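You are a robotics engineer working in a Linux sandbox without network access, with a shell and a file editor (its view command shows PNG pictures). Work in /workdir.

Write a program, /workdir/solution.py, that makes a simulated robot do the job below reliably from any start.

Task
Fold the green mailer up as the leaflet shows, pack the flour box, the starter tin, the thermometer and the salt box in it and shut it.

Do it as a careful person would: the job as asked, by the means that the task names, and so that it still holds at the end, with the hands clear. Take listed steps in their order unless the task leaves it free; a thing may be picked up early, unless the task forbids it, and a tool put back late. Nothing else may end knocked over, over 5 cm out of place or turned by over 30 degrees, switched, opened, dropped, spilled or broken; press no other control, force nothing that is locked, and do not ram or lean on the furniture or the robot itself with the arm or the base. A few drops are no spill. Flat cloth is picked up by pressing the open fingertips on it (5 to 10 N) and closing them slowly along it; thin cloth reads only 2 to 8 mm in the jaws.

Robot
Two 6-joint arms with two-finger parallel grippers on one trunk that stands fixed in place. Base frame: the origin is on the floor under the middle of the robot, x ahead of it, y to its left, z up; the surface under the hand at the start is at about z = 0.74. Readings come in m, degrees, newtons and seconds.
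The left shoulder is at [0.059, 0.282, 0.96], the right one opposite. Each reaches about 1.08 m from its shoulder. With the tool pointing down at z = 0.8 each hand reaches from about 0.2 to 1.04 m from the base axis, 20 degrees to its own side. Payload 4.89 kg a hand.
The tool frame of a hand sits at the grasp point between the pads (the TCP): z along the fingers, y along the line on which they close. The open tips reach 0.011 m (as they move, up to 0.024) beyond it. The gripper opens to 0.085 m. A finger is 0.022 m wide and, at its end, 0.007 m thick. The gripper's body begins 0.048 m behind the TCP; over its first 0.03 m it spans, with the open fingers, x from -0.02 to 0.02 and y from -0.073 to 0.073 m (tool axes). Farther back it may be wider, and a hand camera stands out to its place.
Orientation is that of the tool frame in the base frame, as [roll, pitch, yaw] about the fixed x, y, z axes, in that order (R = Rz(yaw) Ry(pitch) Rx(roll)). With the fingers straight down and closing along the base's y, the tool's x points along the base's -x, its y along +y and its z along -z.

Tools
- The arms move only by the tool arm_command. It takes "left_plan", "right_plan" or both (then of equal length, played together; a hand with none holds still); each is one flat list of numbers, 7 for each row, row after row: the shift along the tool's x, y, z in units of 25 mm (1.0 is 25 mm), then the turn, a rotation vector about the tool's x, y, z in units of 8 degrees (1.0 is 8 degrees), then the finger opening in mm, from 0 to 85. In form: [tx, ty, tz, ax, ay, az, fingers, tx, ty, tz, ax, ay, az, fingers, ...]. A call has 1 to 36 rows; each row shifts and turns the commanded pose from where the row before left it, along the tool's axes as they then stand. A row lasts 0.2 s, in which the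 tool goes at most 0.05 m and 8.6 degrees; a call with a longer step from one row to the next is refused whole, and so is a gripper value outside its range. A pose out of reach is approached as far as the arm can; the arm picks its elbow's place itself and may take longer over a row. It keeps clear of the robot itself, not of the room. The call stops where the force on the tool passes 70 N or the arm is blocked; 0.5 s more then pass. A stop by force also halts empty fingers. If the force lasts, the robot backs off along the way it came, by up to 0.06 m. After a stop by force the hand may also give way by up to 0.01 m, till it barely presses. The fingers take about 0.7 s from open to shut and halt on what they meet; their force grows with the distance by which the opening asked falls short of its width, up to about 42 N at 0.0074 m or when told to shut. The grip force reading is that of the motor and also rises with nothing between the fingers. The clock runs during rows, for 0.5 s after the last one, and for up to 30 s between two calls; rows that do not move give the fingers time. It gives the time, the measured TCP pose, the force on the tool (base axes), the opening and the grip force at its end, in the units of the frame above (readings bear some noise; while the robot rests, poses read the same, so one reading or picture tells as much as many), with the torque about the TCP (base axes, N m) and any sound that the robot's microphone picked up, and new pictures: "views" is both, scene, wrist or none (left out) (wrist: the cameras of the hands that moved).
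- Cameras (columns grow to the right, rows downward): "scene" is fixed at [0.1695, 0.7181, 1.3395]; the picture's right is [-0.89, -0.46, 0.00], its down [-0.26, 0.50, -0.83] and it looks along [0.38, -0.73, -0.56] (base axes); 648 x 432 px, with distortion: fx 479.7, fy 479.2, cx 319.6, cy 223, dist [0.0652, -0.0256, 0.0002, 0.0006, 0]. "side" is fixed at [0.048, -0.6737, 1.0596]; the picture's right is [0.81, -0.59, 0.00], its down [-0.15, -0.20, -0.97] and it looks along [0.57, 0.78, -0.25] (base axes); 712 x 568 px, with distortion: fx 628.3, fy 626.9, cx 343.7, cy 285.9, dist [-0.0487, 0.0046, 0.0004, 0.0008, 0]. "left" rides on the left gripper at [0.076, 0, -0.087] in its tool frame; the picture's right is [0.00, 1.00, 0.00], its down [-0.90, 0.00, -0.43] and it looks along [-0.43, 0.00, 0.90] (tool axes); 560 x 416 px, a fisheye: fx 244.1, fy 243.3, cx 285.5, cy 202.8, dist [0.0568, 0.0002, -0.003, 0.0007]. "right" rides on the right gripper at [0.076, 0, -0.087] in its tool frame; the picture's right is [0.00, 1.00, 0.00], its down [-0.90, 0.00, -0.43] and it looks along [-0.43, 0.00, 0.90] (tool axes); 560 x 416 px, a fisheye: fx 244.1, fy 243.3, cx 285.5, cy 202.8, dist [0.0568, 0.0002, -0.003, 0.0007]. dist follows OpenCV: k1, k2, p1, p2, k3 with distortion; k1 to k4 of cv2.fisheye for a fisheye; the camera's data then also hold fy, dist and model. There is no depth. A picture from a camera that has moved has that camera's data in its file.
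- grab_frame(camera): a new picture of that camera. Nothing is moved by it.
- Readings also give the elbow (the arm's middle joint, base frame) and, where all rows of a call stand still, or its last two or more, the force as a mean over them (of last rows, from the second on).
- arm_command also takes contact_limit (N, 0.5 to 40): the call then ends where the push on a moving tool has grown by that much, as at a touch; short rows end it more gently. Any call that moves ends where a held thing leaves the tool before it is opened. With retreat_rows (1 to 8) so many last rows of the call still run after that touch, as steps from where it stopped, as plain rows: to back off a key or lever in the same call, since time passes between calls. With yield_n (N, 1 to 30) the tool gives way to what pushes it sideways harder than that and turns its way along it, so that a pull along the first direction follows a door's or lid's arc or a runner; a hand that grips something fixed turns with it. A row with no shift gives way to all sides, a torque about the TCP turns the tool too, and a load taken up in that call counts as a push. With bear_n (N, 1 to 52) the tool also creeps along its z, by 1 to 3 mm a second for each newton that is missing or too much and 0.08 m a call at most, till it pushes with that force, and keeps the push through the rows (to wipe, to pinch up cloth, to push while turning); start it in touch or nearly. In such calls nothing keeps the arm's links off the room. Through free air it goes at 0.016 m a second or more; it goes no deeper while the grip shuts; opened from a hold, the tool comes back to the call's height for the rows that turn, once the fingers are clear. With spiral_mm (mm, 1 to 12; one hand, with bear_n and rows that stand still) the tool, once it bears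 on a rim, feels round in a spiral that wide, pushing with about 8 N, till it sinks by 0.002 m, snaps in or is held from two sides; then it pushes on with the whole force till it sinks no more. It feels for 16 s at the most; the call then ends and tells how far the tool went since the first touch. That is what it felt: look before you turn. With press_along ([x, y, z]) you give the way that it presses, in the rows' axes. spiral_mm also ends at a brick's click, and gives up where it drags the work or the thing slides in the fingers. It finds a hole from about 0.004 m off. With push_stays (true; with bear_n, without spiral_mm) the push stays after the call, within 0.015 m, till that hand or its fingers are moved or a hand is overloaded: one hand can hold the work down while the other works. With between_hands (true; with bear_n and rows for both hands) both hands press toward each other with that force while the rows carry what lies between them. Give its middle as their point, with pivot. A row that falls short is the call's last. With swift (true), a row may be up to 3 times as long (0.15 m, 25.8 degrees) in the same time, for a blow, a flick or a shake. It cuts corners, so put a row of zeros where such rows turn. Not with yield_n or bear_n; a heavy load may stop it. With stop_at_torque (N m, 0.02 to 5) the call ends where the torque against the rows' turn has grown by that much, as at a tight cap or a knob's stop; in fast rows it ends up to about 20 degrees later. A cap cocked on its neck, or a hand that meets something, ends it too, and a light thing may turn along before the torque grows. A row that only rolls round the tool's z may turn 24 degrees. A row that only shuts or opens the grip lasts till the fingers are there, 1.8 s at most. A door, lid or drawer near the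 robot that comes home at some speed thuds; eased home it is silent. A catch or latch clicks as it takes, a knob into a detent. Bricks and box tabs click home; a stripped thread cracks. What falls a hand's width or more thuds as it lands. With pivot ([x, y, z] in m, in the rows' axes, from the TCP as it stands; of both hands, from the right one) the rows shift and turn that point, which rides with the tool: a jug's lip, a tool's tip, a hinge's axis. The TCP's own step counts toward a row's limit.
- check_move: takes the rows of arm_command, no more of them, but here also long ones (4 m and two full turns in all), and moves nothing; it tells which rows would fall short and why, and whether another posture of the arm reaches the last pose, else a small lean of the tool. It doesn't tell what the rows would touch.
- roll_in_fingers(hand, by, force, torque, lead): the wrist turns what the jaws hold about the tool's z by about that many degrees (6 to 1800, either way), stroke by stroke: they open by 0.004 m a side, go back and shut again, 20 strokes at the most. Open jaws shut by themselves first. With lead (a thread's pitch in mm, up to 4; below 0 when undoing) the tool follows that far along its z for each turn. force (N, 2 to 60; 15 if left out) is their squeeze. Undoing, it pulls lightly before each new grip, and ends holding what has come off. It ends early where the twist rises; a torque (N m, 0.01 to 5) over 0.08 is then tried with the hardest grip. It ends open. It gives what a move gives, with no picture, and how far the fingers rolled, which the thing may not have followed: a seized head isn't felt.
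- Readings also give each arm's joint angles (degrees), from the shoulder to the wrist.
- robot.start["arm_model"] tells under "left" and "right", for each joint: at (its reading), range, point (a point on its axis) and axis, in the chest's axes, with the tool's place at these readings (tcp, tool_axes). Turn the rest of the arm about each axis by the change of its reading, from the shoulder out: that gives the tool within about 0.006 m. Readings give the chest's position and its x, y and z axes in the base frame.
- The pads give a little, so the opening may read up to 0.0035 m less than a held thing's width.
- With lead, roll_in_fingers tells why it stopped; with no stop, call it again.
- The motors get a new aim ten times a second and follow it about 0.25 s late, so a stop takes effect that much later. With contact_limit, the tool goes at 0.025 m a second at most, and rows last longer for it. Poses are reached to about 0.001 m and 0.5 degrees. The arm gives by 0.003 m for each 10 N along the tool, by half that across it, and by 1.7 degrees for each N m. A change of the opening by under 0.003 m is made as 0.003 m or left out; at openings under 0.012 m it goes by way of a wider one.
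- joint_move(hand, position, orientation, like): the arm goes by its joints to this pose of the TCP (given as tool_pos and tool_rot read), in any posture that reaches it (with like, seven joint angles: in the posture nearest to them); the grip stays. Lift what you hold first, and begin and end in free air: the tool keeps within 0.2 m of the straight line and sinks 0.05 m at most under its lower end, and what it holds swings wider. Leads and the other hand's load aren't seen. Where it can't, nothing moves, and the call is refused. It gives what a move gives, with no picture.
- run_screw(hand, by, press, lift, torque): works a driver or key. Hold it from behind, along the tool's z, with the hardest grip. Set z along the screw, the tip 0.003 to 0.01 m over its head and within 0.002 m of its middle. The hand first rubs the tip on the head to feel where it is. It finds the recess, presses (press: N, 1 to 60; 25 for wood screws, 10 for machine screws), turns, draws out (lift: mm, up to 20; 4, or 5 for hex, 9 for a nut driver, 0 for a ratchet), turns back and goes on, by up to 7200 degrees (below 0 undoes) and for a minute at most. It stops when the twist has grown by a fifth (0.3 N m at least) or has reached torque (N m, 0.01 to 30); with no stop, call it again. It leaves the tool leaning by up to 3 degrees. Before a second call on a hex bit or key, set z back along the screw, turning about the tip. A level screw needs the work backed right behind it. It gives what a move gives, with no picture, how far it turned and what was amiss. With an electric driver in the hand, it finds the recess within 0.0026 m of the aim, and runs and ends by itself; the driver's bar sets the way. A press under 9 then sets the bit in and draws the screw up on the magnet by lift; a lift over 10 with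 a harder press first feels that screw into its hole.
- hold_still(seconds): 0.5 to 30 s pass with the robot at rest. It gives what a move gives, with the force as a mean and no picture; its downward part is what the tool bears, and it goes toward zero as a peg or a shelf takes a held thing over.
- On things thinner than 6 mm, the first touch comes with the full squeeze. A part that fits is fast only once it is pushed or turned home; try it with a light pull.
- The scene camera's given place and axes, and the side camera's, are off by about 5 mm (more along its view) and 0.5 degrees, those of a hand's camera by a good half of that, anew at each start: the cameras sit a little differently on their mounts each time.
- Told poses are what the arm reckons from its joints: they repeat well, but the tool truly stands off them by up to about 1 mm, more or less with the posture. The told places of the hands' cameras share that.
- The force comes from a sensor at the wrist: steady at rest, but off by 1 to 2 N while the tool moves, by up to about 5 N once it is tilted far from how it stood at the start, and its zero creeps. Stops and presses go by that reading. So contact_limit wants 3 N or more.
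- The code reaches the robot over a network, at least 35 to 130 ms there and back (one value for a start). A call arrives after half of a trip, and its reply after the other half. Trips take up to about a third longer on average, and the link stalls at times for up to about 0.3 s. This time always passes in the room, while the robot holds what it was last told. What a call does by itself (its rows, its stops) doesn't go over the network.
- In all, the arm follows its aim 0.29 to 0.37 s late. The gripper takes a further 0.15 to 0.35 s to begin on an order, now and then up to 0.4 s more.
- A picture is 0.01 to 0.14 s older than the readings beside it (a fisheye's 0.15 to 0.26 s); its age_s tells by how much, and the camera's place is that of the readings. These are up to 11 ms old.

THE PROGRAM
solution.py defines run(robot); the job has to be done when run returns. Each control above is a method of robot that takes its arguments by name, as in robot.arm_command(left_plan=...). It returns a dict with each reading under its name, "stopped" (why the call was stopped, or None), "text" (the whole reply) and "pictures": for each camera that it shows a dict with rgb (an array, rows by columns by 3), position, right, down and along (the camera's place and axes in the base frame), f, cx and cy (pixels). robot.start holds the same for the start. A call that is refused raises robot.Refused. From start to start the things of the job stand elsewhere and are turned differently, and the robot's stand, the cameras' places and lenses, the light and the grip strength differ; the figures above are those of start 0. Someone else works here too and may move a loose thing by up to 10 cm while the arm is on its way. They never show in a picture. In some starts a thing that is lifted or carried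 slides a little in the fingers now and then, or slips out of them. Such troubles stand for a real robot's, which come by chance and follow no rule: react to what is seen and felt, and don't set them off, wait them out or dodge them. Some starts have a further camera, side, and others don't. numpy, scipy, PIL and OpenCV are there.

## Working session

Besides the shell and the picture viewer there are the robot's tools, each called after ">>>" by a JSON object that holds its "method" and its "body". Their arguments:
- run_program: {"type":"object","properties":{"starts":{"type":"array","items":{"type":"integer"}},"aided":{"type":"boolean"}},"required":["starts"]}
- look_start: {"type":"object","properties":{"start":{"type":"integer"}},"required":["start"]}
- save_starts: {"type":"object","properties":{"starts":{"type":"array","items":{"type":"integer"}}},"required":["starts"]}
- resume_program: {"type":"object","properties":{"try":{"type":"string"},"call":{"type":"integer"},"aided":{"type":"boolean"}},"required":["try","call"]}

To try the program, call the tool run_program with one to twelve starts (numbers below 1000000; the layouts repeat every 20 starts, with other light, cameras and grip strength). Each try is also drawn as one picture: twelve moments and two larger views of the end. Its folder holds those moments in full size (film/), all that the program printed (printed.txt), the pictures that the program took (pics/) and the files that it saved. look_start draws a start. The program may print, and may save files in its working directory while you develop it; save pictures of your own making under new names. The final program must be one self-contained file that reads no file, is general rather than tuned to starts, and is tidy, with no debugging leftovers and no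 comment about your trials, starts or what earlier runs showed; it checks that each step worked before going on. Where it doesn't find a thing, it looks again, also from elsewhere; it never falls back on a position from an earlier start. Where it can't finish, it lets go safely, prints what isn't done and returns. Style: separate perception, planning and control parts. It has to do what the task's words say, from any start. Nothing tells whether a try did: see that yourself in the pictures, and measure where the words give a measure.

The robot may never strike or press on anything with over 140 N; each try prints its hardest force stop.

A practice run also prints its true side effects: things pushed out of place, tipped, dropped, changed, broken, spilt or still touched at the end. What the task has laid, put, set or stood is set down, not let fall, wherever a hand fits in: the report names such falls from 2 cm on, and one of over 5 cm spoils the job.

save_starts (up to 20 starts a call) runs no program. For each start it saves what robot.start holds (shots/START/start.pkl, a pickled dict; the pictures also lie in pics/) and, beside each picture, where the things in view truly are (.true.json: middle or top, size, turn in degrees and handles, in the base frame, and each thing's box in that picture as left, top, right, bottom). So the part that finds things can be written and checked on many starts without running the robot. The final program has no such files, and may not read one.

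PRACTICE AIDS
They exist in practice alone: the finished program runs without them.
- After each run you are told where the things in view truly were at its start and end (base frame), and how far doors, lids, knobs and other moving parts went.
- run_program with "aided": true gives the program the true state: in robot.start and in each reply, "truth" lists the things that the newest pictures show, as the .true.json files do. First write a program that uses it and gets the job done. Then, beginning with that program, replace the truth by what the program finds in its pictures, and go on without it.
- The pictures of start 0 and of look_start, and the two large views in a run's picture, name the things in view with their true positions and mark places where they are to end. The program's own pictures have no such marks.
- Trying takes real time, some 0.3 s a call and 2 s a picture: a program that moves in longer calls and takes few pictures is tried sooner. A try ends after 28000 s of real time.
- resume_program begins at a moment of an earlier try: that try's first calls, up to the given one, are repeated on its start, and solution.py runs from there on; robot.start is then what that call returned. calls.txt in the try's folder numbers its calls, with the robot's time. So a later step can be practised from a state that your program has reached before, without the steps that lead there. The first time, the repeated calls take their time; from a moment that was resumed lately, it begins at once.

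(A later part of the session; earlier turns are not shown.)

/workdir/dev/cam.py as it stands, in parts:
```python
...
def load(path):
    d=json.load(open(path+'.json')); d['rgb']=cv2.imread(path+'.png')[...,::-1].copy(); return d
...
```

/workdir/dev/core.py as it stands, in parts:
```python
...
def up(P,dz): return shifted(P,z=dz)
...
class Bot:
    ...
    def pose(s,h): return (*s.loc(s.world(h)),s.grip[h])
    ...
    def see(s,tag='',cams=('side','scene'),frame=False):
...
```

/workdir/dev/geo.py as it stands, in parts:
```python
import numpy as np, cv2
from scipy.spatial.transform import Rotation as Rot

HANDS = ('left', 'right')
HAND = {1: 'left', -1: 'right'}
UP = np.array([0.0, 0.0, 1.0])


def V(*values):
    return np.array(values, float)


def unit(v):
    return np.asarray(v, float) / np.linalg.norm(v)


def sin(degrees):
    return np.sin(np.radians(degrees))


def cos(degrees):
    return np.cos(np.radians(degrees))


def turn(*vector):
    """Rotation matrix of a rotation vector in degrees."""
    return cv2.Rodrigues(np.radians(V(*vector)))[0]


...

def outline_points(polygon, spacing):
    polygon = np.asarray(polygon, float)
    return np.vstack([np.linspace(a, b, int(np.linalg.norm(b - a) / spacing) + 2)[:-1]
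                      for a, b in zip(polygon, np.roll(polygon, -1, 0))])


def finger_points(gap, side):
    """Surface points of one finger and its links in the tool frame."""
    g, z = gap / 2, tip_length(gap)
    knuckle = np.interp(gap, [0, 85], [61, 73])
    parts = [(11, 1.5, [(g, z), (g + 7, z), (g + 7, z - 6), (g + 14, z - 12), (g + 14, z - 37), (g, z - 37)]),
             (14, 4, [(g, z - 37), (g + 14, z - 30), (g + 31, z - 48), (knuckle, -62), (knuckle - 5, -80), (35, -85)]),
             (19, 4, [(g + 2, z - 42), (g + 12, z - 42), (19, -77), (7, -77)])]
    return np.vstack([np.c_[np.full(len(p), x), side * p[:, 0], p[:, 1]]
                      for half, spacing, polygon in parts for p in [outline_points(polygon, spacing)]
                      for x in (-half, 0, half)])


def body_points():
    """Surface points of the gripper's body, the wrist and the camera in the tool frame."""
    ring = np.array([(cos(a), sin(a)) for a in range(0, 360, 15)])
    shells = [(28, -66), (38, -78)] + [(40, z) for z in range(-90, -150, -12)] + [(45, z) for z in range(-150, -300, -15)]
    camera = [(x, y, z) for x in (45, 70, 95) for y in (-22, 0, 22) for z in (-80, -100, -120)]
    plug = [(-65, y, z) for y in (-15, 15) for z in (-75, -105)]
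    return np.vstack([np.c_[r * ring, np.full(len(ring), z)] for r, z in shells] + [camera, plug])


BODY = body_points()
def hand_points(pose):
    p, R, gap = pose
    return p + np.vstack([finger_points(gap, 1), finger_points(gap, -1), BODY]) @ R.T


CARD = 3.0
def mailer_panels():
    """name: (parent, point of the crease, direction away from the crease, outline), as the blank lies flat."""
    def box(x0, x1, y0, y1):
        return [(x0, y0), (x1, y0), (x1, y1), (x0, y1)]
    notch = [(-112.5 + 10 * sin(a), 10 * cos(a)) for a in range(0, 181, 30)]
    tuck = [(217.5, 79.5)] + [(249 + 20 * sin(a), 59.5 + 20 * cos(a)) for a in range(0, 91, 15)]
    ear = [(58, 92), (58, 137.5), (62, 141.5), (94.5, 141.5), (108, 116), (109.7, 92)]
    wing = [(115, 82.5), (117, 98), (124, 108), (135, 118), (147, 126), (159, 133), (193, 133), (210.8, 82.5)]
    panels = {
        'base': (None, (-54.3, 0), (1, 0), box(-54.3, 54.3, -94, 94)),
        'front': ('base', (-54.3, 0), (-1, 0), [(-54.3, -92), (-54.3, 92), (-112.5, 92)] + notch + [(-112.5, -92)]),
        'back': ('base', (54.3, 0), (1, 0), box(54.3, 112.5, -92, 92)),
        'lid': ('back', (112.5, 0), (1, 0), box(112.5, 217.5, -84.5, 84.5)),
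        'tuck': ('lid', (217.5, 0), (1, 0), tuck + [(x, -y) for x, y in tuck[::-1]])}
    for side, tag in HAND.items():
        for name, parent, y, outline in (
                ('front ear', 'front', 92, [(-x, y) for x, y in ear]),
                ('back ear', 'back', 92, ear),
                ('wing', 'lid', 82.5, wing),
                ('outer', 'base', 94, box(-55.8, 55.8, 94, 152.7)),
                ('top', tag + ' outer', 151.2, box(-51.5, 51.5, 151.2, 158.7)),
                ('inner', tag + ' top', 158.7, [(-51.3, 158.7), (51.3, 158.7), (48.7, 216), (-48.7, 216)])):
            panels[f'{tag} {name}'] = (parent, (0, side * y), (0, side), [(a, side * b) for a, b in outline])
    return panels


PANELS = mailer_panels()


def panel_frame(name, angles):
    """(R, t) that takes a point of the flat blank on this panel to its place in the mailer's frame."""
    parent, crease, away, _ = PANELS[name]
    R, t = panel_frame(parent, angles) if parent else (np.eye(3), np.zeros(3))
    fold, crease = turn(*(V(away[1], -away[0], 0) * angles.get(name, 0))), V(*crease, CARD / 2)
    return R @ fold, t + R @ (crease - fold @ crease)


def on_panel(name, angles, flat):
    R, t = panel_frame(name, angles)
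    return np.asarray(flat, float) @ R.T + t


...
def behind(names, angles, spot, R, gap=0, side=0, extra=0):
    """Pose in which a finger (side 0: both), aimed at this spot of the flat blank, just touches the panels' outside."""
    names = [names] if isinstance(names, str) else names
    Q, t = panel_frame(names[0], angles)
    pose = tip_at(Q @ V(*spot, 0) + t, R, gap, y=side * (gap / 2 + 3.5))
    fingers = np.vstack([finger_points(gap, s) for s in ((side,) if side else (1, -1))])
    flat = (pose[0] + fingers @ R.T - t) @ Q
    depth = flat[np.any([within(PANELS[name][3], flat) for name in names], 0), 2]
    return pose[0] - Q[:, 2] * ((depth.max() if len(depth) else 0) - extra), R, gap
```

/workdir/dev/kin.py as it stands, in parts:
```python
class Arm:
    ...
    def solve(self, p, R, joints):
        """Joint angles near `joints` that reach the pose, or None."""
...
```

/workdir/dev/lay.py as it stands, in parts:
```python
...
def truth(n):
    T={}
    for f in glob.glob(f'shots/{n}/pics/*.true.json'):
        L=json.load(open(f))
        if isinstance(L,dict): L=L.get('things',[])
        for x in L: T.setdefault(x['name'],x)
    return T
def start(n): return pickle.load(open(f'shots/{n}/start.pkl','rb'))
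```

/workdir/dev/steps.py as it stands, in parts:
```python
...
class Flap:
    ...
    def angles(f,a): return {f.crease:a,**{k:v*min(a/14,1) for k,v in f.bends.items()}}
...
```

View /workdir/tmp/a.png

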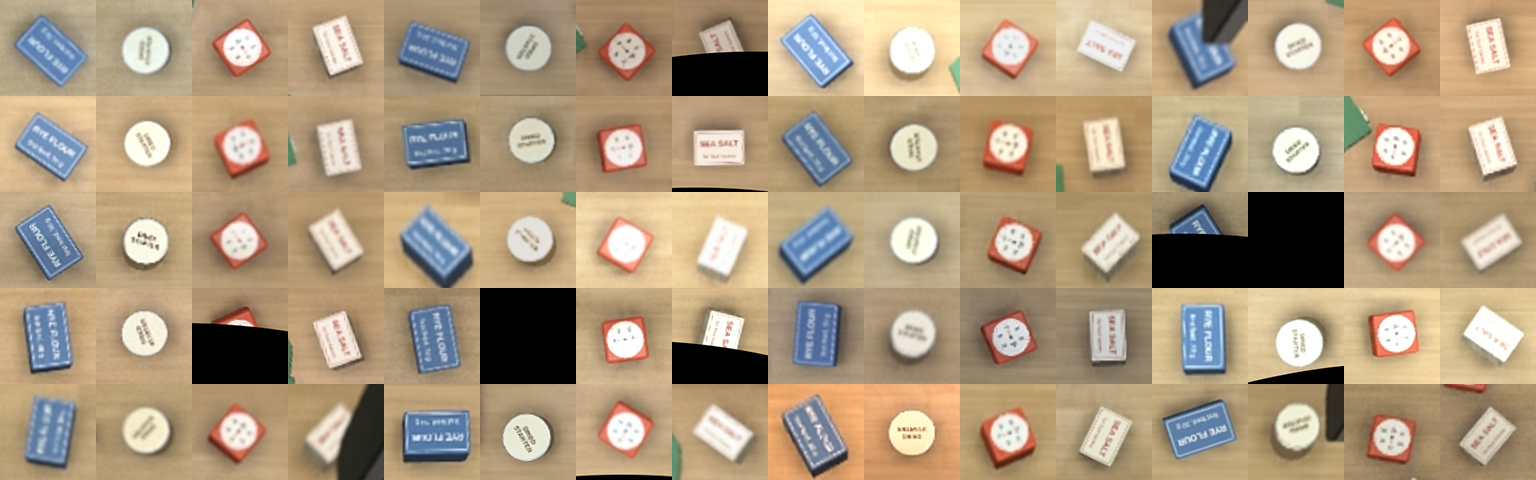

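```bash
cd /workdir; mkdir -p src; cp dev/geo.py src/geo.py; python3 - <<'E'
s=open('src/geo.py').read()
a=s.index("def panel_frame("); e=s.index("def on_panel(")
s=s[:a]+'''def panel_frames(angles):
    """For each panel, the (R, t) that takes a point of the flat blank to its place in the mailer's frame."""
    frames = {None: (np.eye(3), np.zeros(3))}
    for name, (parent, crease, away, _) in PANELS.items():
        R, t = frames[parent]
        if angles.get(name):
            fold, crease = turn(*(V(away[1], -away[0], 0) * angles[name])), V(*crease, CARD / 2)
            R, t = R @ fold, t + R @ (crease - fold @ crease)
        frames[name] = R, t
    return frames


'''+s[e:]
s=s.replace("panel_frame(name, angles)","panel_frames(angles)[name]").replace("panel_frame(names[0], angles)","panel_frames(angles)[names[0]]")
open('src/geo.py','w').write(s)
E
cat > src/see.py <<'E'


# ---------------------------------------------------------------- perception

class Mailer:
    """Where the mailer is taken to be, and how far each crease is folded."""

    def __init__(self, x, y, yaw):
        self.place = {'x': x, 'y': y, 'z': TABLE, 'yaw': yaw}
        self.angles = dict.fromkeys(PANELS, 0.0)

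    @property
    def origin(self):
        return V(self.place['x'], self.place['y'], self.place['z'])

    @property
    def axes(self):
        return turn(0, 0, self.place['yaw'])

    def to_base(self, pose):
        return self.origin + self.axes @ pose[0], self.axes @ pose[1], pose[2]

    def from_base(self, pose):
        return (pose[0] - self.origin) @ self.axes, self.axes.T @ pose[1], pose[2]

    def frames(self):
        """Rotations and shifts, panel by panel, from the flat blank to the base frame."""
        frames, axes = panel_frames(self.angles), self.axes
        return (axes @ np.array([frames[name][0] for name in PANELS]),
                self.origin + np.array([frames[name][1] for name in PANELS]) @ axes.T)

    def carry(self, panels, flat):
        """Base-frame places of points of the flat blank, each on the panel with that index."""
        R, t = self.frames()
        return np.einsum('nij,nj->ni', R[panels], flat) + t[panels]


def border_table():
    """Points round all panels: the panel's index, the point, and the way along the border."""
    borders = [outline_points(outline, 5) for *_, outline in PANELS.values()]
    along = np.vstack([np.roll(border, -1, 0) - border for border in borders])
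    panels = np.concatenate([np.full(len(border), i) for i, border in enumerate(borders)])
    return panels, np.vstack(borders), along


BORDER = border_table()


class Eye:
    """What has been learnt of one hand's camera: the table's colour in it, and how far its mount is off."""

    def __init__(self, picture):
        pixels = picture['rgb'][20:220, 120:440].reshape(-1, 3).astype(float)
        wood = (pixels[:, 0] > pixels[:, 1]) & (pixels[:, 1] > 1.08 * pixels[:, 2])
        self.table_colour = np.median(pixels[wood] if wood.any() else pixels, 0)
        self.error = np.zeros(6)


class View:
    """One picture of a hand's camera, with colours measured against the table's."""

    def __init__(self, picture, eye, pose):
        self.eye, self.picture = eye, picture
        self.position = np.asarray(picture['position'], float) * 1000
        self.axes = np.array([picture['right'], picture['down'], picture['along']], float)
        self.colour = (cv2.GaussianBlur(picture['rgb'].astype(np.float32), (0, 0), 0.7) + 3) / np.float32(eye.table_colour + 3)
        self.open = self.unhidden(pose)
        green_over_red, blue_over_green = hues(self.colour)
        self.green = (green_over_red > 0.3) & (blue_over_green < 0.22)
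        self.vote = np.where(self.green, 1, -1) * self.open

    def unhidden(self, pose):
        """Pixels that lie in the lens's circle and are not covered by the camera's own hand."""
        p, R, gap = pose
        mask = np.zeros(self.colour.shape[:2], np.uint8)
        cv2.circle(mask, (round(self.picture['cx']), round(self.picture['cy'])), 272, 1, -1)
        parts = [part for side in HAND for part in finger_parts(gap, side)] + [BODY[np.hypot(*BODY[:, :2].T) < 39]]
        for part in parts:
            cv2.fillConvexPoly(mask, cv2.convexHull(np.int32(self.project(p + part @ R.T))), 0)
        return cv2.erode(mask, np.ones((13, 13), np.uint8), borderValue=0) > 0

    def project(self, points):
        error, picture = self.eye.error, self.picture
        local = ((points - self.position) @ self.axes.T - error[:3]) @ turn(*error[3:])
        radius = np.hypot(local[..., 0], local[..., 1]) + 1e-9
        angle = np.minimum(np.arctan2(radius, local[..., 2]), 1.7)
        bent = angle * np.polyval([*picture['dist'][::-1], 1], angle ** 2)
        return local[..., :2] * (bent / radius)[..., None] * (picture['f'], picture['fy']) + (picture['cx'], picture['cy'])

    def visible_border(self, mailer):
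        """The border points on those faces of the panels that are turned to the camera."""
        panels, points, _ = BORDER
        R, t = mailer.frames()
        inner_face = np.einsum('ni,ni->n', self.position - t, R[:, :, 2]) > CARD / 2
        return np.c_[points, CARD * inner_face[panels]]

    def cover(self, mailer):
        """The pixels that the mailer would fill."""
        panels = BORDER[0]
        pixels = np.int32(16 * self.project(mailer.carry(panels, self.visible_border(mailer))))
        mask = np.zeros(self.colour.shape[:2], np.uint8)
        for i in range(len(PANELS)):
            cv2.fillPoly(mask, [pixels[panels == i]], 1, shift=4)
        return mask

    def from_above(self, centre, span, step=1.0):
        """Colours and visibility of a level square round a point; columns run along x, rows along y."""
        offsets = np.arange(-span, span + 1, step)
        pixels = self.project(centre + np.dstack([*np.meshgrid(offsets, offsets), np.zeros((len(offsets),) * 2)]))
        return sample(self.colour, pixels), sample(self.open, pixels) > 0.99


def hues(colour):
    """How much greener than red, and bluer than green, a colour is than the table's."""
    logs = np.log(np.maximum(colour, 1e-3))
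    return logs[..., 1] - logs[..., 0], logs[..., 2] - logs[..., 1]


def sample(image, pixels):
    """Interpolated values of the image at a 2-D array of pixels; zero outside it."""
    return cv2.remap(np.float32(image), np.float32(pixels), None, cv2.INTER_LINEAR)


def silhouette_edges(view, mailer, reach):
    """Matches points of the mailer's silhouette with the nearest end of the green across it.

    Gives their panels, places on the blank, normals in the picture and matched pixels, and how many were sought.
    """
    panels, _, along = BORDER
    flat = view.visible_border(mailer) + np.c_[along / 2, np.zeros(len(along))]
    pixels = view.project(mailer.carry(panels, flat))
    tangent = view.project(mailer.carry(panels, flat + np.c_[along / 10, np.zeros(len(along))])) - pixels
    normal = tangent[:, ::-1] * (1, -1) / (np.linalg.norm(tangent, axis=1, keepdims=True) + 1e-9)

    def across(image, distances):
        return sample(image, pixels[:, None] + normal[:, None] * np.asarray(distances, float)[:, None])

    covered = across(view.cover(mailer), (-5, -2.5, 2.5, 5))
    balance = covered @ (1, 1, -1, -1)
    normal *= np.where(balance < 0, -1, 1)[:, None]
    sought = (np.abs(balance) > 1.9) & (across(view.open, (-3, 0, 3)).min(1) > 0.99)
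    distances = np.arange(-reach - 3, reach + 3.1, 0.5)
    greenness = across(view.colour[..., 1] - view.colour[..., 0], distances)
    green, clear = across(view.green, distances) > 0.5, across(view.open, distances) > 0.99
    fall = greenness[:, :-2] - greenness[:, 2:]
    before, peak, after = fall[:, 4:-6], fall[:, 5:-5], fall[:, 6:-4]
    edge = (peak > before) & (peak >= after) & (peak > 0.012) & green[:, 1:-11] & ~green[:, 11:-1] & clear[:, 11:-1]
    nearest = np.argmax(edge * peak / (1 + np.abs(distances[6:-6]) / 3), 1)
    rows = np.flatnonzero(sought & edge.any(1))
    before, peak, after = (values[rows, nearest[rows]] for values in (before, peak, after))
    offset = distances[6:-6][nearest[rows]] + 0.25 * (after - before) / (2 * peak - before - after)
    return panels[rows], flat[rows], normal[rows], pixels[rows] + normal[rows] * offset[:, None], sought.sum()


def fit(views, mailer, creases=(), cameras=False, reaches=(16, 10, 6, 4, 3, 3)):
    """Moves the mailer's place, these creases and perhaps the cameras' mounts till its silhouette fits the views.

    Gives the share of the silhouette that then lies on an edge of the green.
    """
    unknowns = [(mailer.place, 'x', 30), (mailer.place, 'y', 30), (mailer.place, 'yaw', 15)]
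    unknowns += [(mailer.angles, name, 6) for name in creases]
    if cameras:
        unknowns += [(mailer.place, 'z', 1.5)]
        unknowns += [(eye.error, i, 2.5 if i < 3 else 0.3) for eye in {view.eye for view in views} for i in range(6)]
    spread = np.array([sigma for *_, sigma in unknowns])
    moved = np.zeros(len(unknowns))
    for reach in reaches:
        edges = [silhouette_edges(view, mailer, reach) for view in views]

        def misses():
            return np.concatenate([np.sum((view.project(mailer.carry(panels, flat)) - pixels) * normal, 1)
                                   for view, (panels, flat, normal, pixels, _) in zip(views, edges)])

        miss, slopes = misses(), []
        for holder, key, _ in unknowns:
            holder[key] += 0.05
            slopes.append((misses() - miss) / 0.05)
            holder[key] -= 0.05
        slopes, step = np.array(slopes).T, np.zeros(len(unknowns))
        for _ in range(5):
            weighted = slopes.T / (1 + ((miss + slopes @ step) / (reach / 5)) ** 2)
            step = -np.linalg.solve(weighted @ slopes + np.diag(spread ** -2.0), weighted @ miss + moved / spread ** 2)
        for (holder, key, _), change in zip(unknowns, step):
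            holder[key] += change
        moved += step
    return np.sum(np.abs(misses()) < 1.5) / max(sum(edge[-1] for edge in edges), 30)


def search(views, mailer, span, swing):
    """Puts the mailer, folded as it is, where most of it falls on green, within this distance and turn of its place."""
    panels, points, _ = BORDER
    middles = np.array([points[panels == i].mean(0) for i in range(len(PANELS))])
    inner = np.c_[0.85 * points + 0.15 * middles[panels], np.full(len(points), CARD / 2)]
    shape = ((mailer.carry(panels, inner) - mailer.origin) @ mailer.axes)[::7]
    votes = [cv2.GaussianBlur(np.float32(view.vote), (0, 0), 3) for view in views]
    for span, swing, steps in ((span, swing, round(span / 9) + 1), (18, 7, 7)):
        offsets = np.linspace(-span, span, steps)
        places = mailer.origin + np.array([(x, y, 0) for x in offsets for y in offsets])
        yaws = mailer.place['yaw'] + np.linspace(-swing, swing, max(round(swing / 4), 5))
        scores = [sum(sample(vote, view.project(places[:, None] + shape @ turn(0, 0, yaw).T)).sum(1)
                      for view, vote in zip(views, votes)) for yaw in yaws]
        best_yaw, best_place = np.unravel_index(np.argmax(scores), np.shape(scores))
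        mailer.place.update(x=places[best_place, 0], y=places[best_place, 1], yaw=yaws[best_yaw])


def agreement(views, mailer):
    """Green pixels less other pixels in the area that the mailer would fill."""
    return sum(np.sum(view.vote * view.cover(mailer)) for view in views)


def scan(views, mailer, crease, choices):
    """Gives the crease the angle that agrees best with the views, leaning to the one that is expected."""
    expected, scores = mailer.angles[crease], []
    choices = [expected, *choices]
    for angle in choices:
        mailer.angles[crease] = angle
        scores.append(agreement(views, mailer) - 2 * abs(angle - expected))
    mailer.angles[crease] = choices[int(np.argmax(scores))]
E
python3 - <<'E'
s=open('/workdir/src/geo.py').read()
s=s.replace('''def finger_points(gap, side):
    """Surface points of one finger and its links in the tool frame."""''','''def finger_parts(gap, side):
    """Surface points of one finger, of its outer link and of its inner link, in the tool frame."""''')
s=s.replace('''    return np.vstack([np.c_[np.full(len(p), x), side * p[:, 0], p[:, 1]]
                      for half, spacing, polygon in parts for p in [outline_points(polygon, spacing)]
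                      for x in (-half, 0, half)])
''','''    return [np.vstack([np.c_[np.full(len(p), x), side * p[:, 0], p[:, 1]] for x in (-half, 0, half)])
            for half, spacing, polygon in parts for p in [outline_points(polygon, spacing)]]


def finger_points(gap, sides=(1, -1)):
    return np.vstack([part for side in sides for part in finger_parts(gap, side)])
''')
s=s.replace("np.vstack([finger_points(gap, 1), finger_points(gap, -1), BODY])","np.vstack([finger_points(gap), BODY])")
s=s.replace("fingers = np.vstack([finger_points(gap, s) for s in ((side,) if side else (1, -1))])","fingers = finger_points(gap, (side,) if side else (1, -1))")
s=s.replace("UP = np.array([0.0, 0.0, 1.0])","UP = np.array([0.0, 0.0, 1.0])\nTABLE = 740.0")
open('/workdir/src/geo.py','w').write(s)
E
cat > dev/pt.py <<'E'
import sys,glob,json,time; sys.path.insert(0,'dev'); import cam,lay
exec(open('src/geo.py').read()+open('src/see.py').read())
np.set_printoptions(precision=2,suppress=True,linewidth=160)
def toolpose(c,gap=85):
    r,d,a=(np.array(c[k],float) for k in ('right','down','along')); z=unit(.9026*a-.4305*d); y=unit(r); R=np.array([np.cross(y,z),y,z]).T
    return np.array(c['position'])*1000-R@V(76,0,-87),R,gap
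def overlay(view,m,k=1):
    im=cv2.resize(view.picture['rgb'][...,::-1],None,fx=k,fy=k,interpolation=cv2.INTER_CUBIC).copy()
    im[cv2.resize(np.uint8(~view.open),None,fx=k,fy=k)>0,0]=120
    pa,fl,no,px,_=silhouette_edges(view,m,4); q=view.project(m.carry(BORDER[0],view.visible_border(m)))
    for p in q: cv2.circle(im,tuple(np.int32((p+.5)*k)),0,(255,255,255),1)
    e=np.sum((view.project(m.carry(pa,fl))-px)*no,1)
    for p,x in zip(px,e): cv2.circle(im,tuple(np.int32((p+.5)*k)),1,(0,255,255) if abs(x)<.7 else (0,0,255) if x>0 else (255,0,255),-1)
    return im
def sheet(ims,cols):
    ims=list(ims)
    while len(ims)%cols: ims.append(ims[0]*0)
    cv2.imwrite('tmp/a.png',np.vstack([np.hstack(ims[i:i+cols]) for i in range(0,len(ims),cols)]))
E
cat > tmp/t.py <<'E'
exec(open('dev/pt.py').read())
P={h:[cam.load(f[:-4]) for f in sorted(glob.glob(f'runs/016*/pics/*_{h}.png'))] for h in HANDS}
eyes={h:Eye(P[h][0]) for h in HANDS}; print([e.table_colour for e in eyes.values()])
Vs={h:[View(p,eyes[h],toolpose(p)) for p in P[h]] for h in HANDS}
m=Mailer(560,0,0); t=time.time(); search([Vs['left'][0],Vs['right'][0]],m,220,60); print(m.place,time.time()-t)
print(fit([Vs['left'][0],Vs['right'][0]],m),m.place,time.time()-t)
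al=Vs['left']+Vs['right']; print(fit(al,m,cameras=True),m.place,[e.error for e in eyes.values()],time.time()-t)
for v in al:
    q=Mailer(0,0,0); q.place=dict(m.place); print(round(fit([v],q),2),(q.origin-m.origin)[:2],round(q.place['yaw']-m.place['yaw'],2),end=' | ')
sheet([overlay(v,m,1.4) for v in (al[0],al[2],al[4],al[-3])],2)
E
python3 tmp/t.py
```

```text
[array([168., 145., 112.]), array([203., 174., 131.])]
{'x': np.float64(468.3333333333333), 'y': np.float64(18.333333333333314), 'z': 740.0, 'yaw': np.float64(0.0)} 0.33332204818725586
0.6588785046728972 {'x': np.float64(473.6886635007028), 'y': np.float64(20.504404005576284), 'z': 740.0, 'yaw': np.float64(-0.8486764202473024)} 0.3980369567871094
0.8382563808431316 {'x': np.float64(476.4754644251103), 'y': np.float64(22.603436118572915), 'z': np.float64(739.5414211656167), 'yaw': np.float64(-0.9491557727683745)} [array([ 1.74, -1.22,  0.91, -0.41,  0.12, -0.13]), array([-0.38, -0.76, -2.11, -0.64,  0.12,  0.29])] 1.0819334983825684
0.8 [-0.13 -2.79] -0.16 | 0.79 [ 0.1  -1.36] 0.11 | 0.85 [-0.41 -0.71] 0.02 | 0.83 [ 0.16 -0.14] 0.01 | 0.89 [-0.02  0.03] -0.02 | 0.87 [0.23 0.58] 0.05 | 0.88 [-0.33  0.12] -0.02 | 0.94 [-0.09 -0.33] 0.04 | 0.82 [ 0.06 -0.33] 0.01 | 0.82 [0.41 0.03] -0.03 | 0.96 [-0.02  1.4 ] -0.0 | 0.85 [-0.36 -0.69] -0.02 | 0.82 [0.15 0.44] 0.03 | 0.83 [-0.14 -0.12] 0.04 | 0.86 [-0.32 -0.21] 0.13 | 0.91 [-0.35  0.02] 0.15 | 0.82 [-0.05  0.37] 0.08 | 
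```

View /workdir/tmp/a.png

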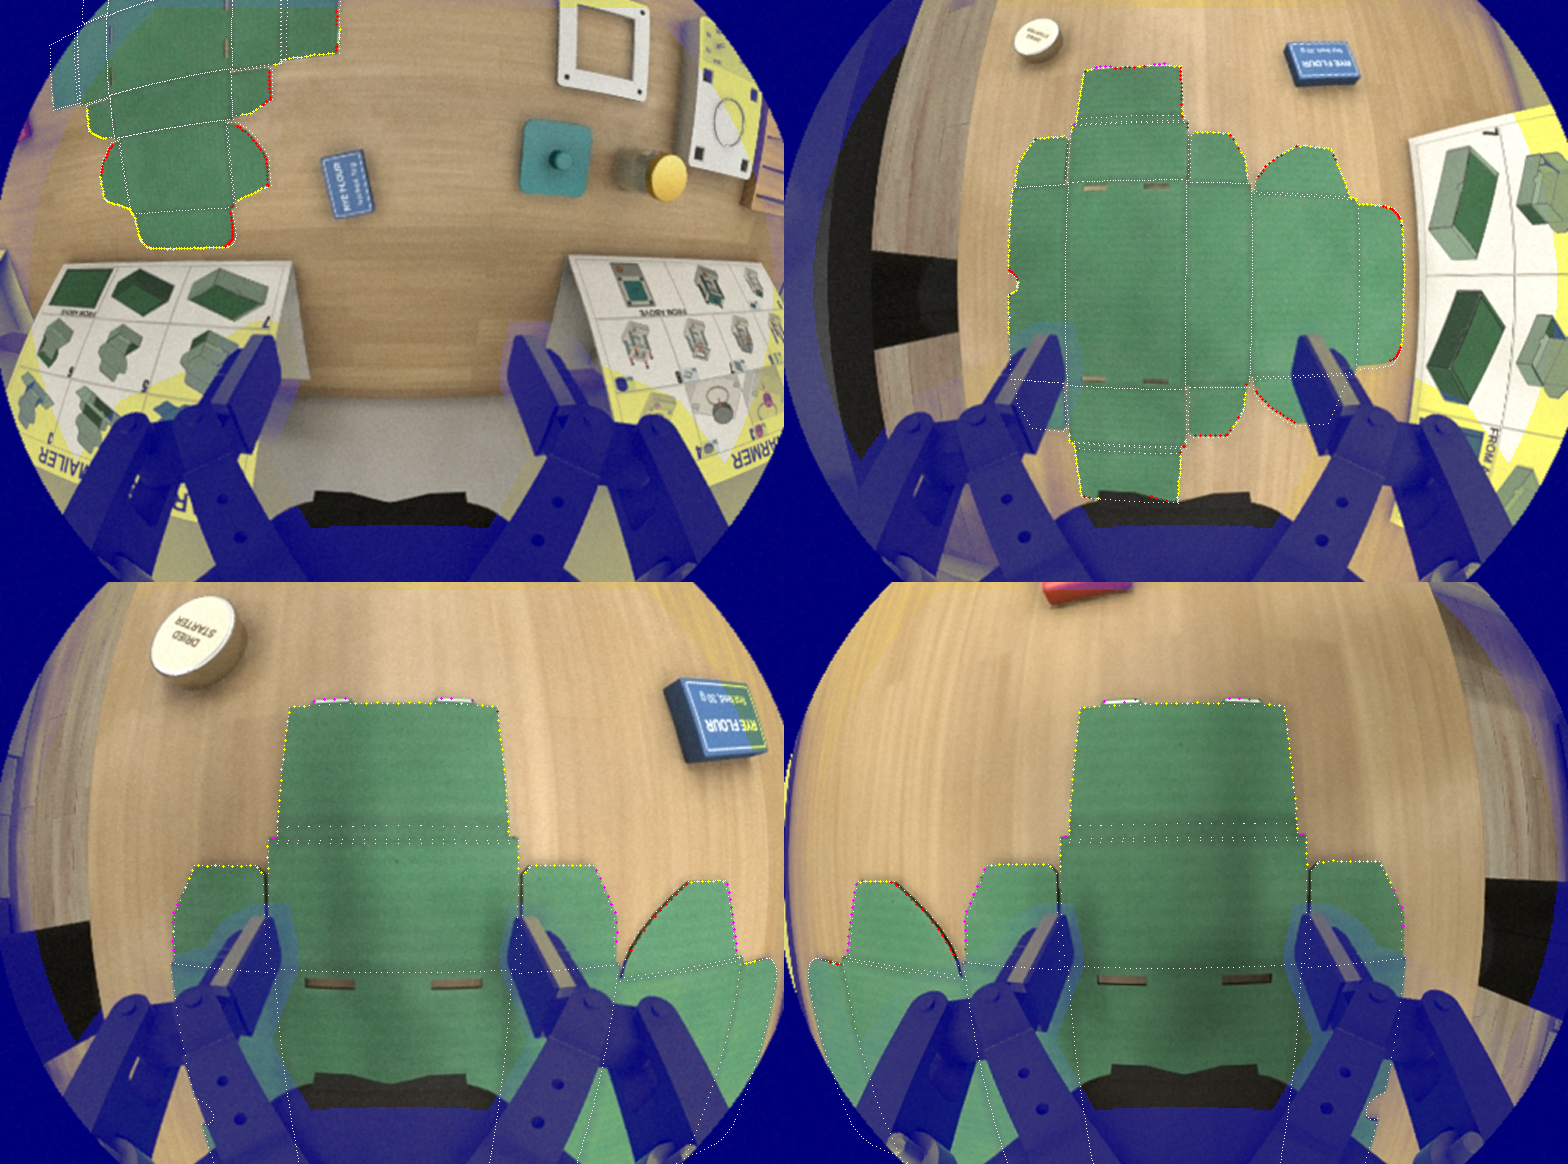

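```bash
cd /workdir; python3 - <<'E'
s=open('src/geo.py').read()
s=s.replace("    plug = [(-65, y, z) for y in (-15, 15) for z in (-75, -105)]\n","    plug = [(-65, y, z) for y in (-15, 15) for z in (-75, -105)]\n    palm = [(x, y, -48) for x in (-20, 20) for y in (-26, 0, 26)]\n").replace("[camera, plug])","[camera, plug, palm])")
open('src/geo.py','w').write(s)
E
cat > tmp/t.py <<'E'
exec(open('dev/pt.py').read())
P={h:[cam.load(f[:-4]) for f in sorted(glob.glob(f'runs/016*/pics/*_{h}.png'))] for h in HANDS}
eyes={h:Eye(P[h][0]) for h in HANDS}
al=[View(p,eyes[h],toolpose(p)) for h in HANDS for p in P[h][1:]]
m=Mailer(476,22,-1); print(fit(al,m,cameras=True),m.place,[e.error for e in eyes.values()])
pts=[]
for v in al:
    pa,fl,no,px,_=silhouette_edges(v,m,5); q=fl.copy()
    for _ in range(4):
        p0=v.project(m.carry(pa,q)); J=np.stack([v.project(m.carry(pa,q+d))-p0 for d in (V(1,0,0),V(0,1,0))],-1)
        q[:,:2]+=np.linalg.solve(J,(px-p0)[...,None])[...,0]
    d=np.linalg.norm(m.carry(pa,fl)-v.position,axis=1); pts.append(q[d<260])
pts=np.vstack(pts); k=4; im=np.full((230*k,400*k,3),255,np.uint8); f=lambda p:np.int32(np.c_[(p[:,0]+120)*k,(225-abs(p[:,1]))*k]*16)
for x in range(-120,281,10): cv2.line(im,((x+120)*k,0),((x+120)*k,999),(235,)*3 if x%50 else (190,)*3,1)
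for y in range(0,221,10): cv2.line(im,(0,(225-y)*k),(1999,(225-y)*k),(235,)*3 if y%50 else (190,)*3,1)
for n in PANELS: cv2.polylines(im,[f(np.array(PANELS[n][3],float))],True,(0,160,0),1,cv2.LINE_AA,4)
for p,y in zip(f(pts),pts[:,1]): cv2.circle(im,tuple(p),16,(0,0,255) if y>0 else (255,0,0),-1,cv2.LINE_AA,4)
cv2.imwrite('tmp/a.png',im)
E
python3 tmp/t.py
```

```text
0.8734321550741163 {'x': np.float64(476.25390172110264), 'y': np.float64(22.63986471307103), 'z': np.float64(739.6618340588483), 'yaw': np.float64(-0.9800690668768354)} [array([ 1.52, -0.91,  1.12, -0.28,  0.12, -0.1 ]), array([-0.11, -0.65, -2.08, -0.59,  0.11,  0.35])]
```

View /workdir/tmp/a.png

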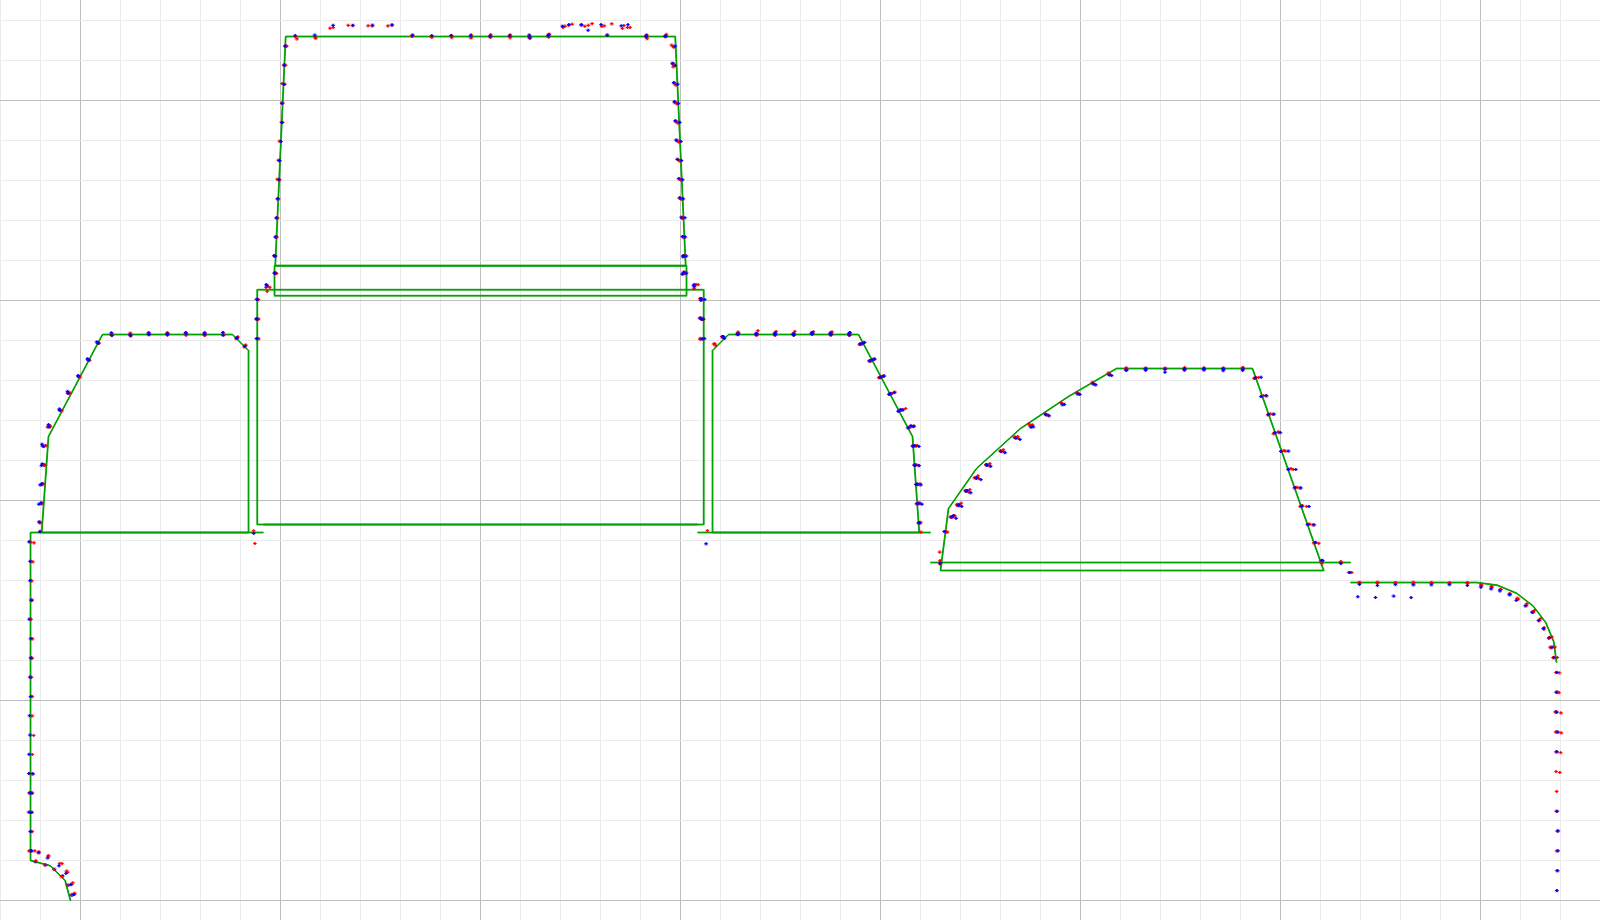

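```bash
cd /workdir; python3 - <<'E'
s=open('src/geo.py').read()
s=s.replace("(-112.5 + 10 * sin(a), 10 * cos(a))","(-112.5 + 11.5 * sin(a), 11.5 * cos(a))").replace("(249 + 20 * sin(a), 59.5 + 20 * cos(a))","(247.5 + 21.5 * sin(a), 58 + 21.5 * cos(a))")
s=s.replace("(108, 116), (109.7, 92)]","(108.5, 117.5), (110.2, 92)]")
s=s.replace("[(115, 82.5), (117, 98), (124, 108), (135, 118), (147, 126), (159, 133), (193, 133), (210.8, 82.5)]","[(115, 82.5), (116.3, 92), (119.5, 99), (127, 109), (137.5, 118.5), (160, 133), (193.5, 133), (212, 82.5)]")
s=s.replace("import numpy as np, cv2\nfrom scipy.spatial.transform import Rotation as Rot\n\nHANDS = ('left', 'right')\n",'''"""Folds the green mailer, packs the four things in it and shuts it.

Lengths are in millimetres and angles in degrees. A pose is (TCP, rotation, opening). A side is 1 (left) or -1 (right).
The mailer's frame has its origin on the table under the middle of the base, x toward the lid and z up.
"""
from collections import Counter, namedtuple

import cv2
import numpy as np
from scipy.spatial.transform import Rotation

''')
s=s.replace("\n\ndef V(*values):","\n\n# ---------------------------------------------------------------- geometry\n\ndef V(*values):")
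s=s.replace("def outline_points(",'''def backed(pose, distance):
    """The pose drawn back along the fingers."""
    return pose[0] - pose[1][:, 2] * distance, pose[1], pose[2]


def opened(pose, gap):
    return pose[0], pose[1], gap


def outline_points(''')
s=s.replace("PANELS = mailer_panels()\n",'''PANELS = mailer_panels()
BUILT = {'front': 90, 'back': 90, **{f'{tag} {name}': 90 for tag in HAND.values()
                                     for name in ('front ear', 'back ear', 'outer', 'top', 'inner')}}

# `place` is (y, height) in the mailer; `tilt` leans the hand away from the side wall while it sets the thing down.
Item = namedtuple('Item', 'name colour length width height round place tilt')
ITEMS = (Item('flour box', 'blue', 70, 46, 17, False, (33, 0), 7),
         Item('starter tin', 'white', 51, 51, 18, True, (36, 17), 4),
         Item('thermometer', 'red', 48, 48, 17, False, (-32, 0), 7),
         Item('salt box', 'white', 55, 38, 17, False, (-32, 17), 0))
''')
open('src/geo.py','w').write(s)
s=open('src/see.py').read()
s+='''

Sighting = namedtuple('Sighting', 'centre yaw')


def item_mask(colour, item):
    green_over_red, blue_over_green = hues(colour)
    if item.colour == 'blue':
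        return (green_over_red > 0.25) & (blue_over_green > 0.36)
    if item.colour == 'red':
        return green_over_red < -0.3
    table = cv2.medianBlur(np.uint8(np.clip(colour[..., 2] * 100, 0, 255)), 121) / 100
    return (colour[..., 2] > 1.2 * table) & (blue_over_green > 0.05) & (np.abs(green_over_red - 0.05) < 0.25)


def find_item(view, item, around, span):
    """Where the top of the item lies within this distance of a point at the top's height, or None."""
    colour, seen = view.from_above(around, span + 60)
    mask = cv2.morphologyEx(np.uint8(item_mask(colour, item) & seen), cv2.MORPH_CLOSE, np.ones((5, 5), np.uint8))
    best, least = None, 12
    for contour in cv2.findContours(mask, cv2.RETR_EXTERNAL, cv2.CHAIN_APPROX_SIMPLE)[0]:
        hull = cv2.convexHull(contour).astype(np.float32)
        if not 0.5 < cv2.contourArea(hull) / (item.length * item.width) < 2:
            continue
        corner = around[:2] - span - 60
        if item.colour != 'white':
            sides = (view.position[:2] - corner - hull.mean((0, 1))) * item.height / (view.position[2] - around[2])
            hull = cv2.intersectConvexConvex(hull, hull - np.float32(sides))[1]
        if hull is None:
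            continue
        middle, (length, width), yaw = cv2.minAreaRect(hull)
        if length < width:
            length, width, yaw = width, length, yaw + 90
        filled = cv2.contourArea(hull) / max(length * width, 1)
        misfit = abs(length - item.length) + abs(width - item.width) + 35 * abs(filled - (0.8 if item.round else 0.94))
        if misfit < least and np.abs(corner + middle - around[:2]).max() <= span:
            best, least = Sighting(V(*(corner + middle), around[2] - item.height), yaw), misfit
    return best


def clutter(view, points):
    """The share of these points, taken level with the things' tops, at which the view doesn't show bare table."""
    green_over_red, blue_over_green = hues(sample(view.colour, view.project(points)[None]))
    return np.mean((np.abs(green_over_red) > 0.15) | (np.abs(blue_over_green) > 0.1))
'''
open('src/see.py','w').write(s)
E
cat > tmp/t.py <<'E'
exec(open('dev/pt.py').read())
t0=time.time()
for n in range(20):
    s=lay.start(n); T=lay.truth(n); P={k:s['pictures'][h] for k,h in HAND.items()}
    Vs={k:View(p,Eye(p),toolpose(p)) for k,p in P.items()}
    m=Mailer(560,0,0); search(list(Vs.values()),m,240,60); q=fit(list(Vs.values()),m); t=T['green mailer']
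    out=f"{n:2d} q {q:.2f} err {m.origin[:2]-V(*t['centre'][:2])*1000} {m.place['yaw']-((t['yaw']+180)%180-90):.1f} |"
    for it in ITEMS:
        k=int(np.sign(it.place[0])); f=find_item(Vs[k],it,V(600,k*300,TABLE+it.height),300); t=T[it.name]; per=90 if it.length==it.width else 180
        out+=' none |' if f is None else f" {np.round(f.centre[:2]-V(*t['centre'][:2])*1000).astype(int)} {0 if it.round else (f.yaw-t['yaw']+per/2)%per-per/2:.0f} |"
    print(out)
print(time.time()-t0)
E
sed -i "s/^np.set_print/HANDS=('left','right')\nnp.set_print/" dev/pt.py; python3 tmp/t.py
```

```text
 0 q 0.70 err [-1.11 -5.24] -0.3 | [-3 -4] 0 | [-2  0] 0 | [ 1 -3] -0 | [ 4 -2] -0 |
 1 q 0.62 err [-2.54 -2.29] -0.5 | none | [0 0] 0 | [-2 -3] 0 | none |
 2 q 0.71 err [-0.21 -1.93] 0.3 | none | [-2  0] 0 | none | [ 3 -2] -1 |
 3 q 0.74 err [ 2.12 -3.19] -0.0 | none | [ 2 -2] 0 | [3 1] -0 | [2 0] -0 |
 4 q 0.67 err [-4.09  4.5 ] -0.3 | none | [ 1 -3] 0 | none | [-4 -3] 1 |
 5 q 0.59 err [-2.76  2.44] -0.4 | none | [ 4 -4] 0 | none | [-4  2] 0 |
 6 q 0.61 err [ 0.96 -1.87] 0.2 | [-3 -1] 1 | [-3 -1] 0 | none | [1 1] -1 |
 7 q 0.94 err [-4.16 -0.91] -0.4 | none | [-6  1] 0 | none | [-1 -5] 0 |
 8 q 0.74 err [-0.23 -0.71] -0.1 | [-1 -1] -0 | [-1 -2] 0 | none | [2 0] 0 |
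 9 q 0.63 err [-2.04 -3.25] -0.7 | none | [ 2 -2] 0 | none | [-6 -3] 1 |
10 q 0.90 err [-0.63 -3.22] -0.1 | none | [ 0 -2] 0 | none | [-2 -7] 0 |
11 q 0.83 err [-3.29 -5.87] -0.1 | none | none | none | [-1 -3] 0 |
12 q 0.61 err [-0.61 -0.24] -0.9 | none | [3 0] 0 | none | [-3  0] -1 |
13 q 0.66 err [-3.59 -2.98] 0.1 | [-1 -3] 0 | none | [-3 -1] -0 | none |
14 q 0.94 err [3.49 0.57] -0.5 | [3 1] 1 | [ 4 -1] 0 | [-1 -3] -1 | [ 1 -4] 0 |
15 q 0.58 err [ 5.9  -4.36] -0.0 | [ 1 -2] -1 | [-6 -3] 0 | [ 3 -5] -1 | [ 3 -6] 0 |
16 q 0.86 err [4.88 1.42] 0.3 | none | none | none | none |
17 q 0.45 err [ 0.04 -2.2 ] 0.1 | [ 2 -6] 1 | [-6  2] 0 | none | [ 0 -1] -0 |
18 q 0.75 err [-1.41  1.39] 0.0 | none | [0 1] 0 | none | [-4 -2] -0 |
19 q 0.55 err [ 1.53 -0.92] -0.8 | [ 2 -1] 0 | none | none | [-4  1] 0 |
12.042232275009155
```

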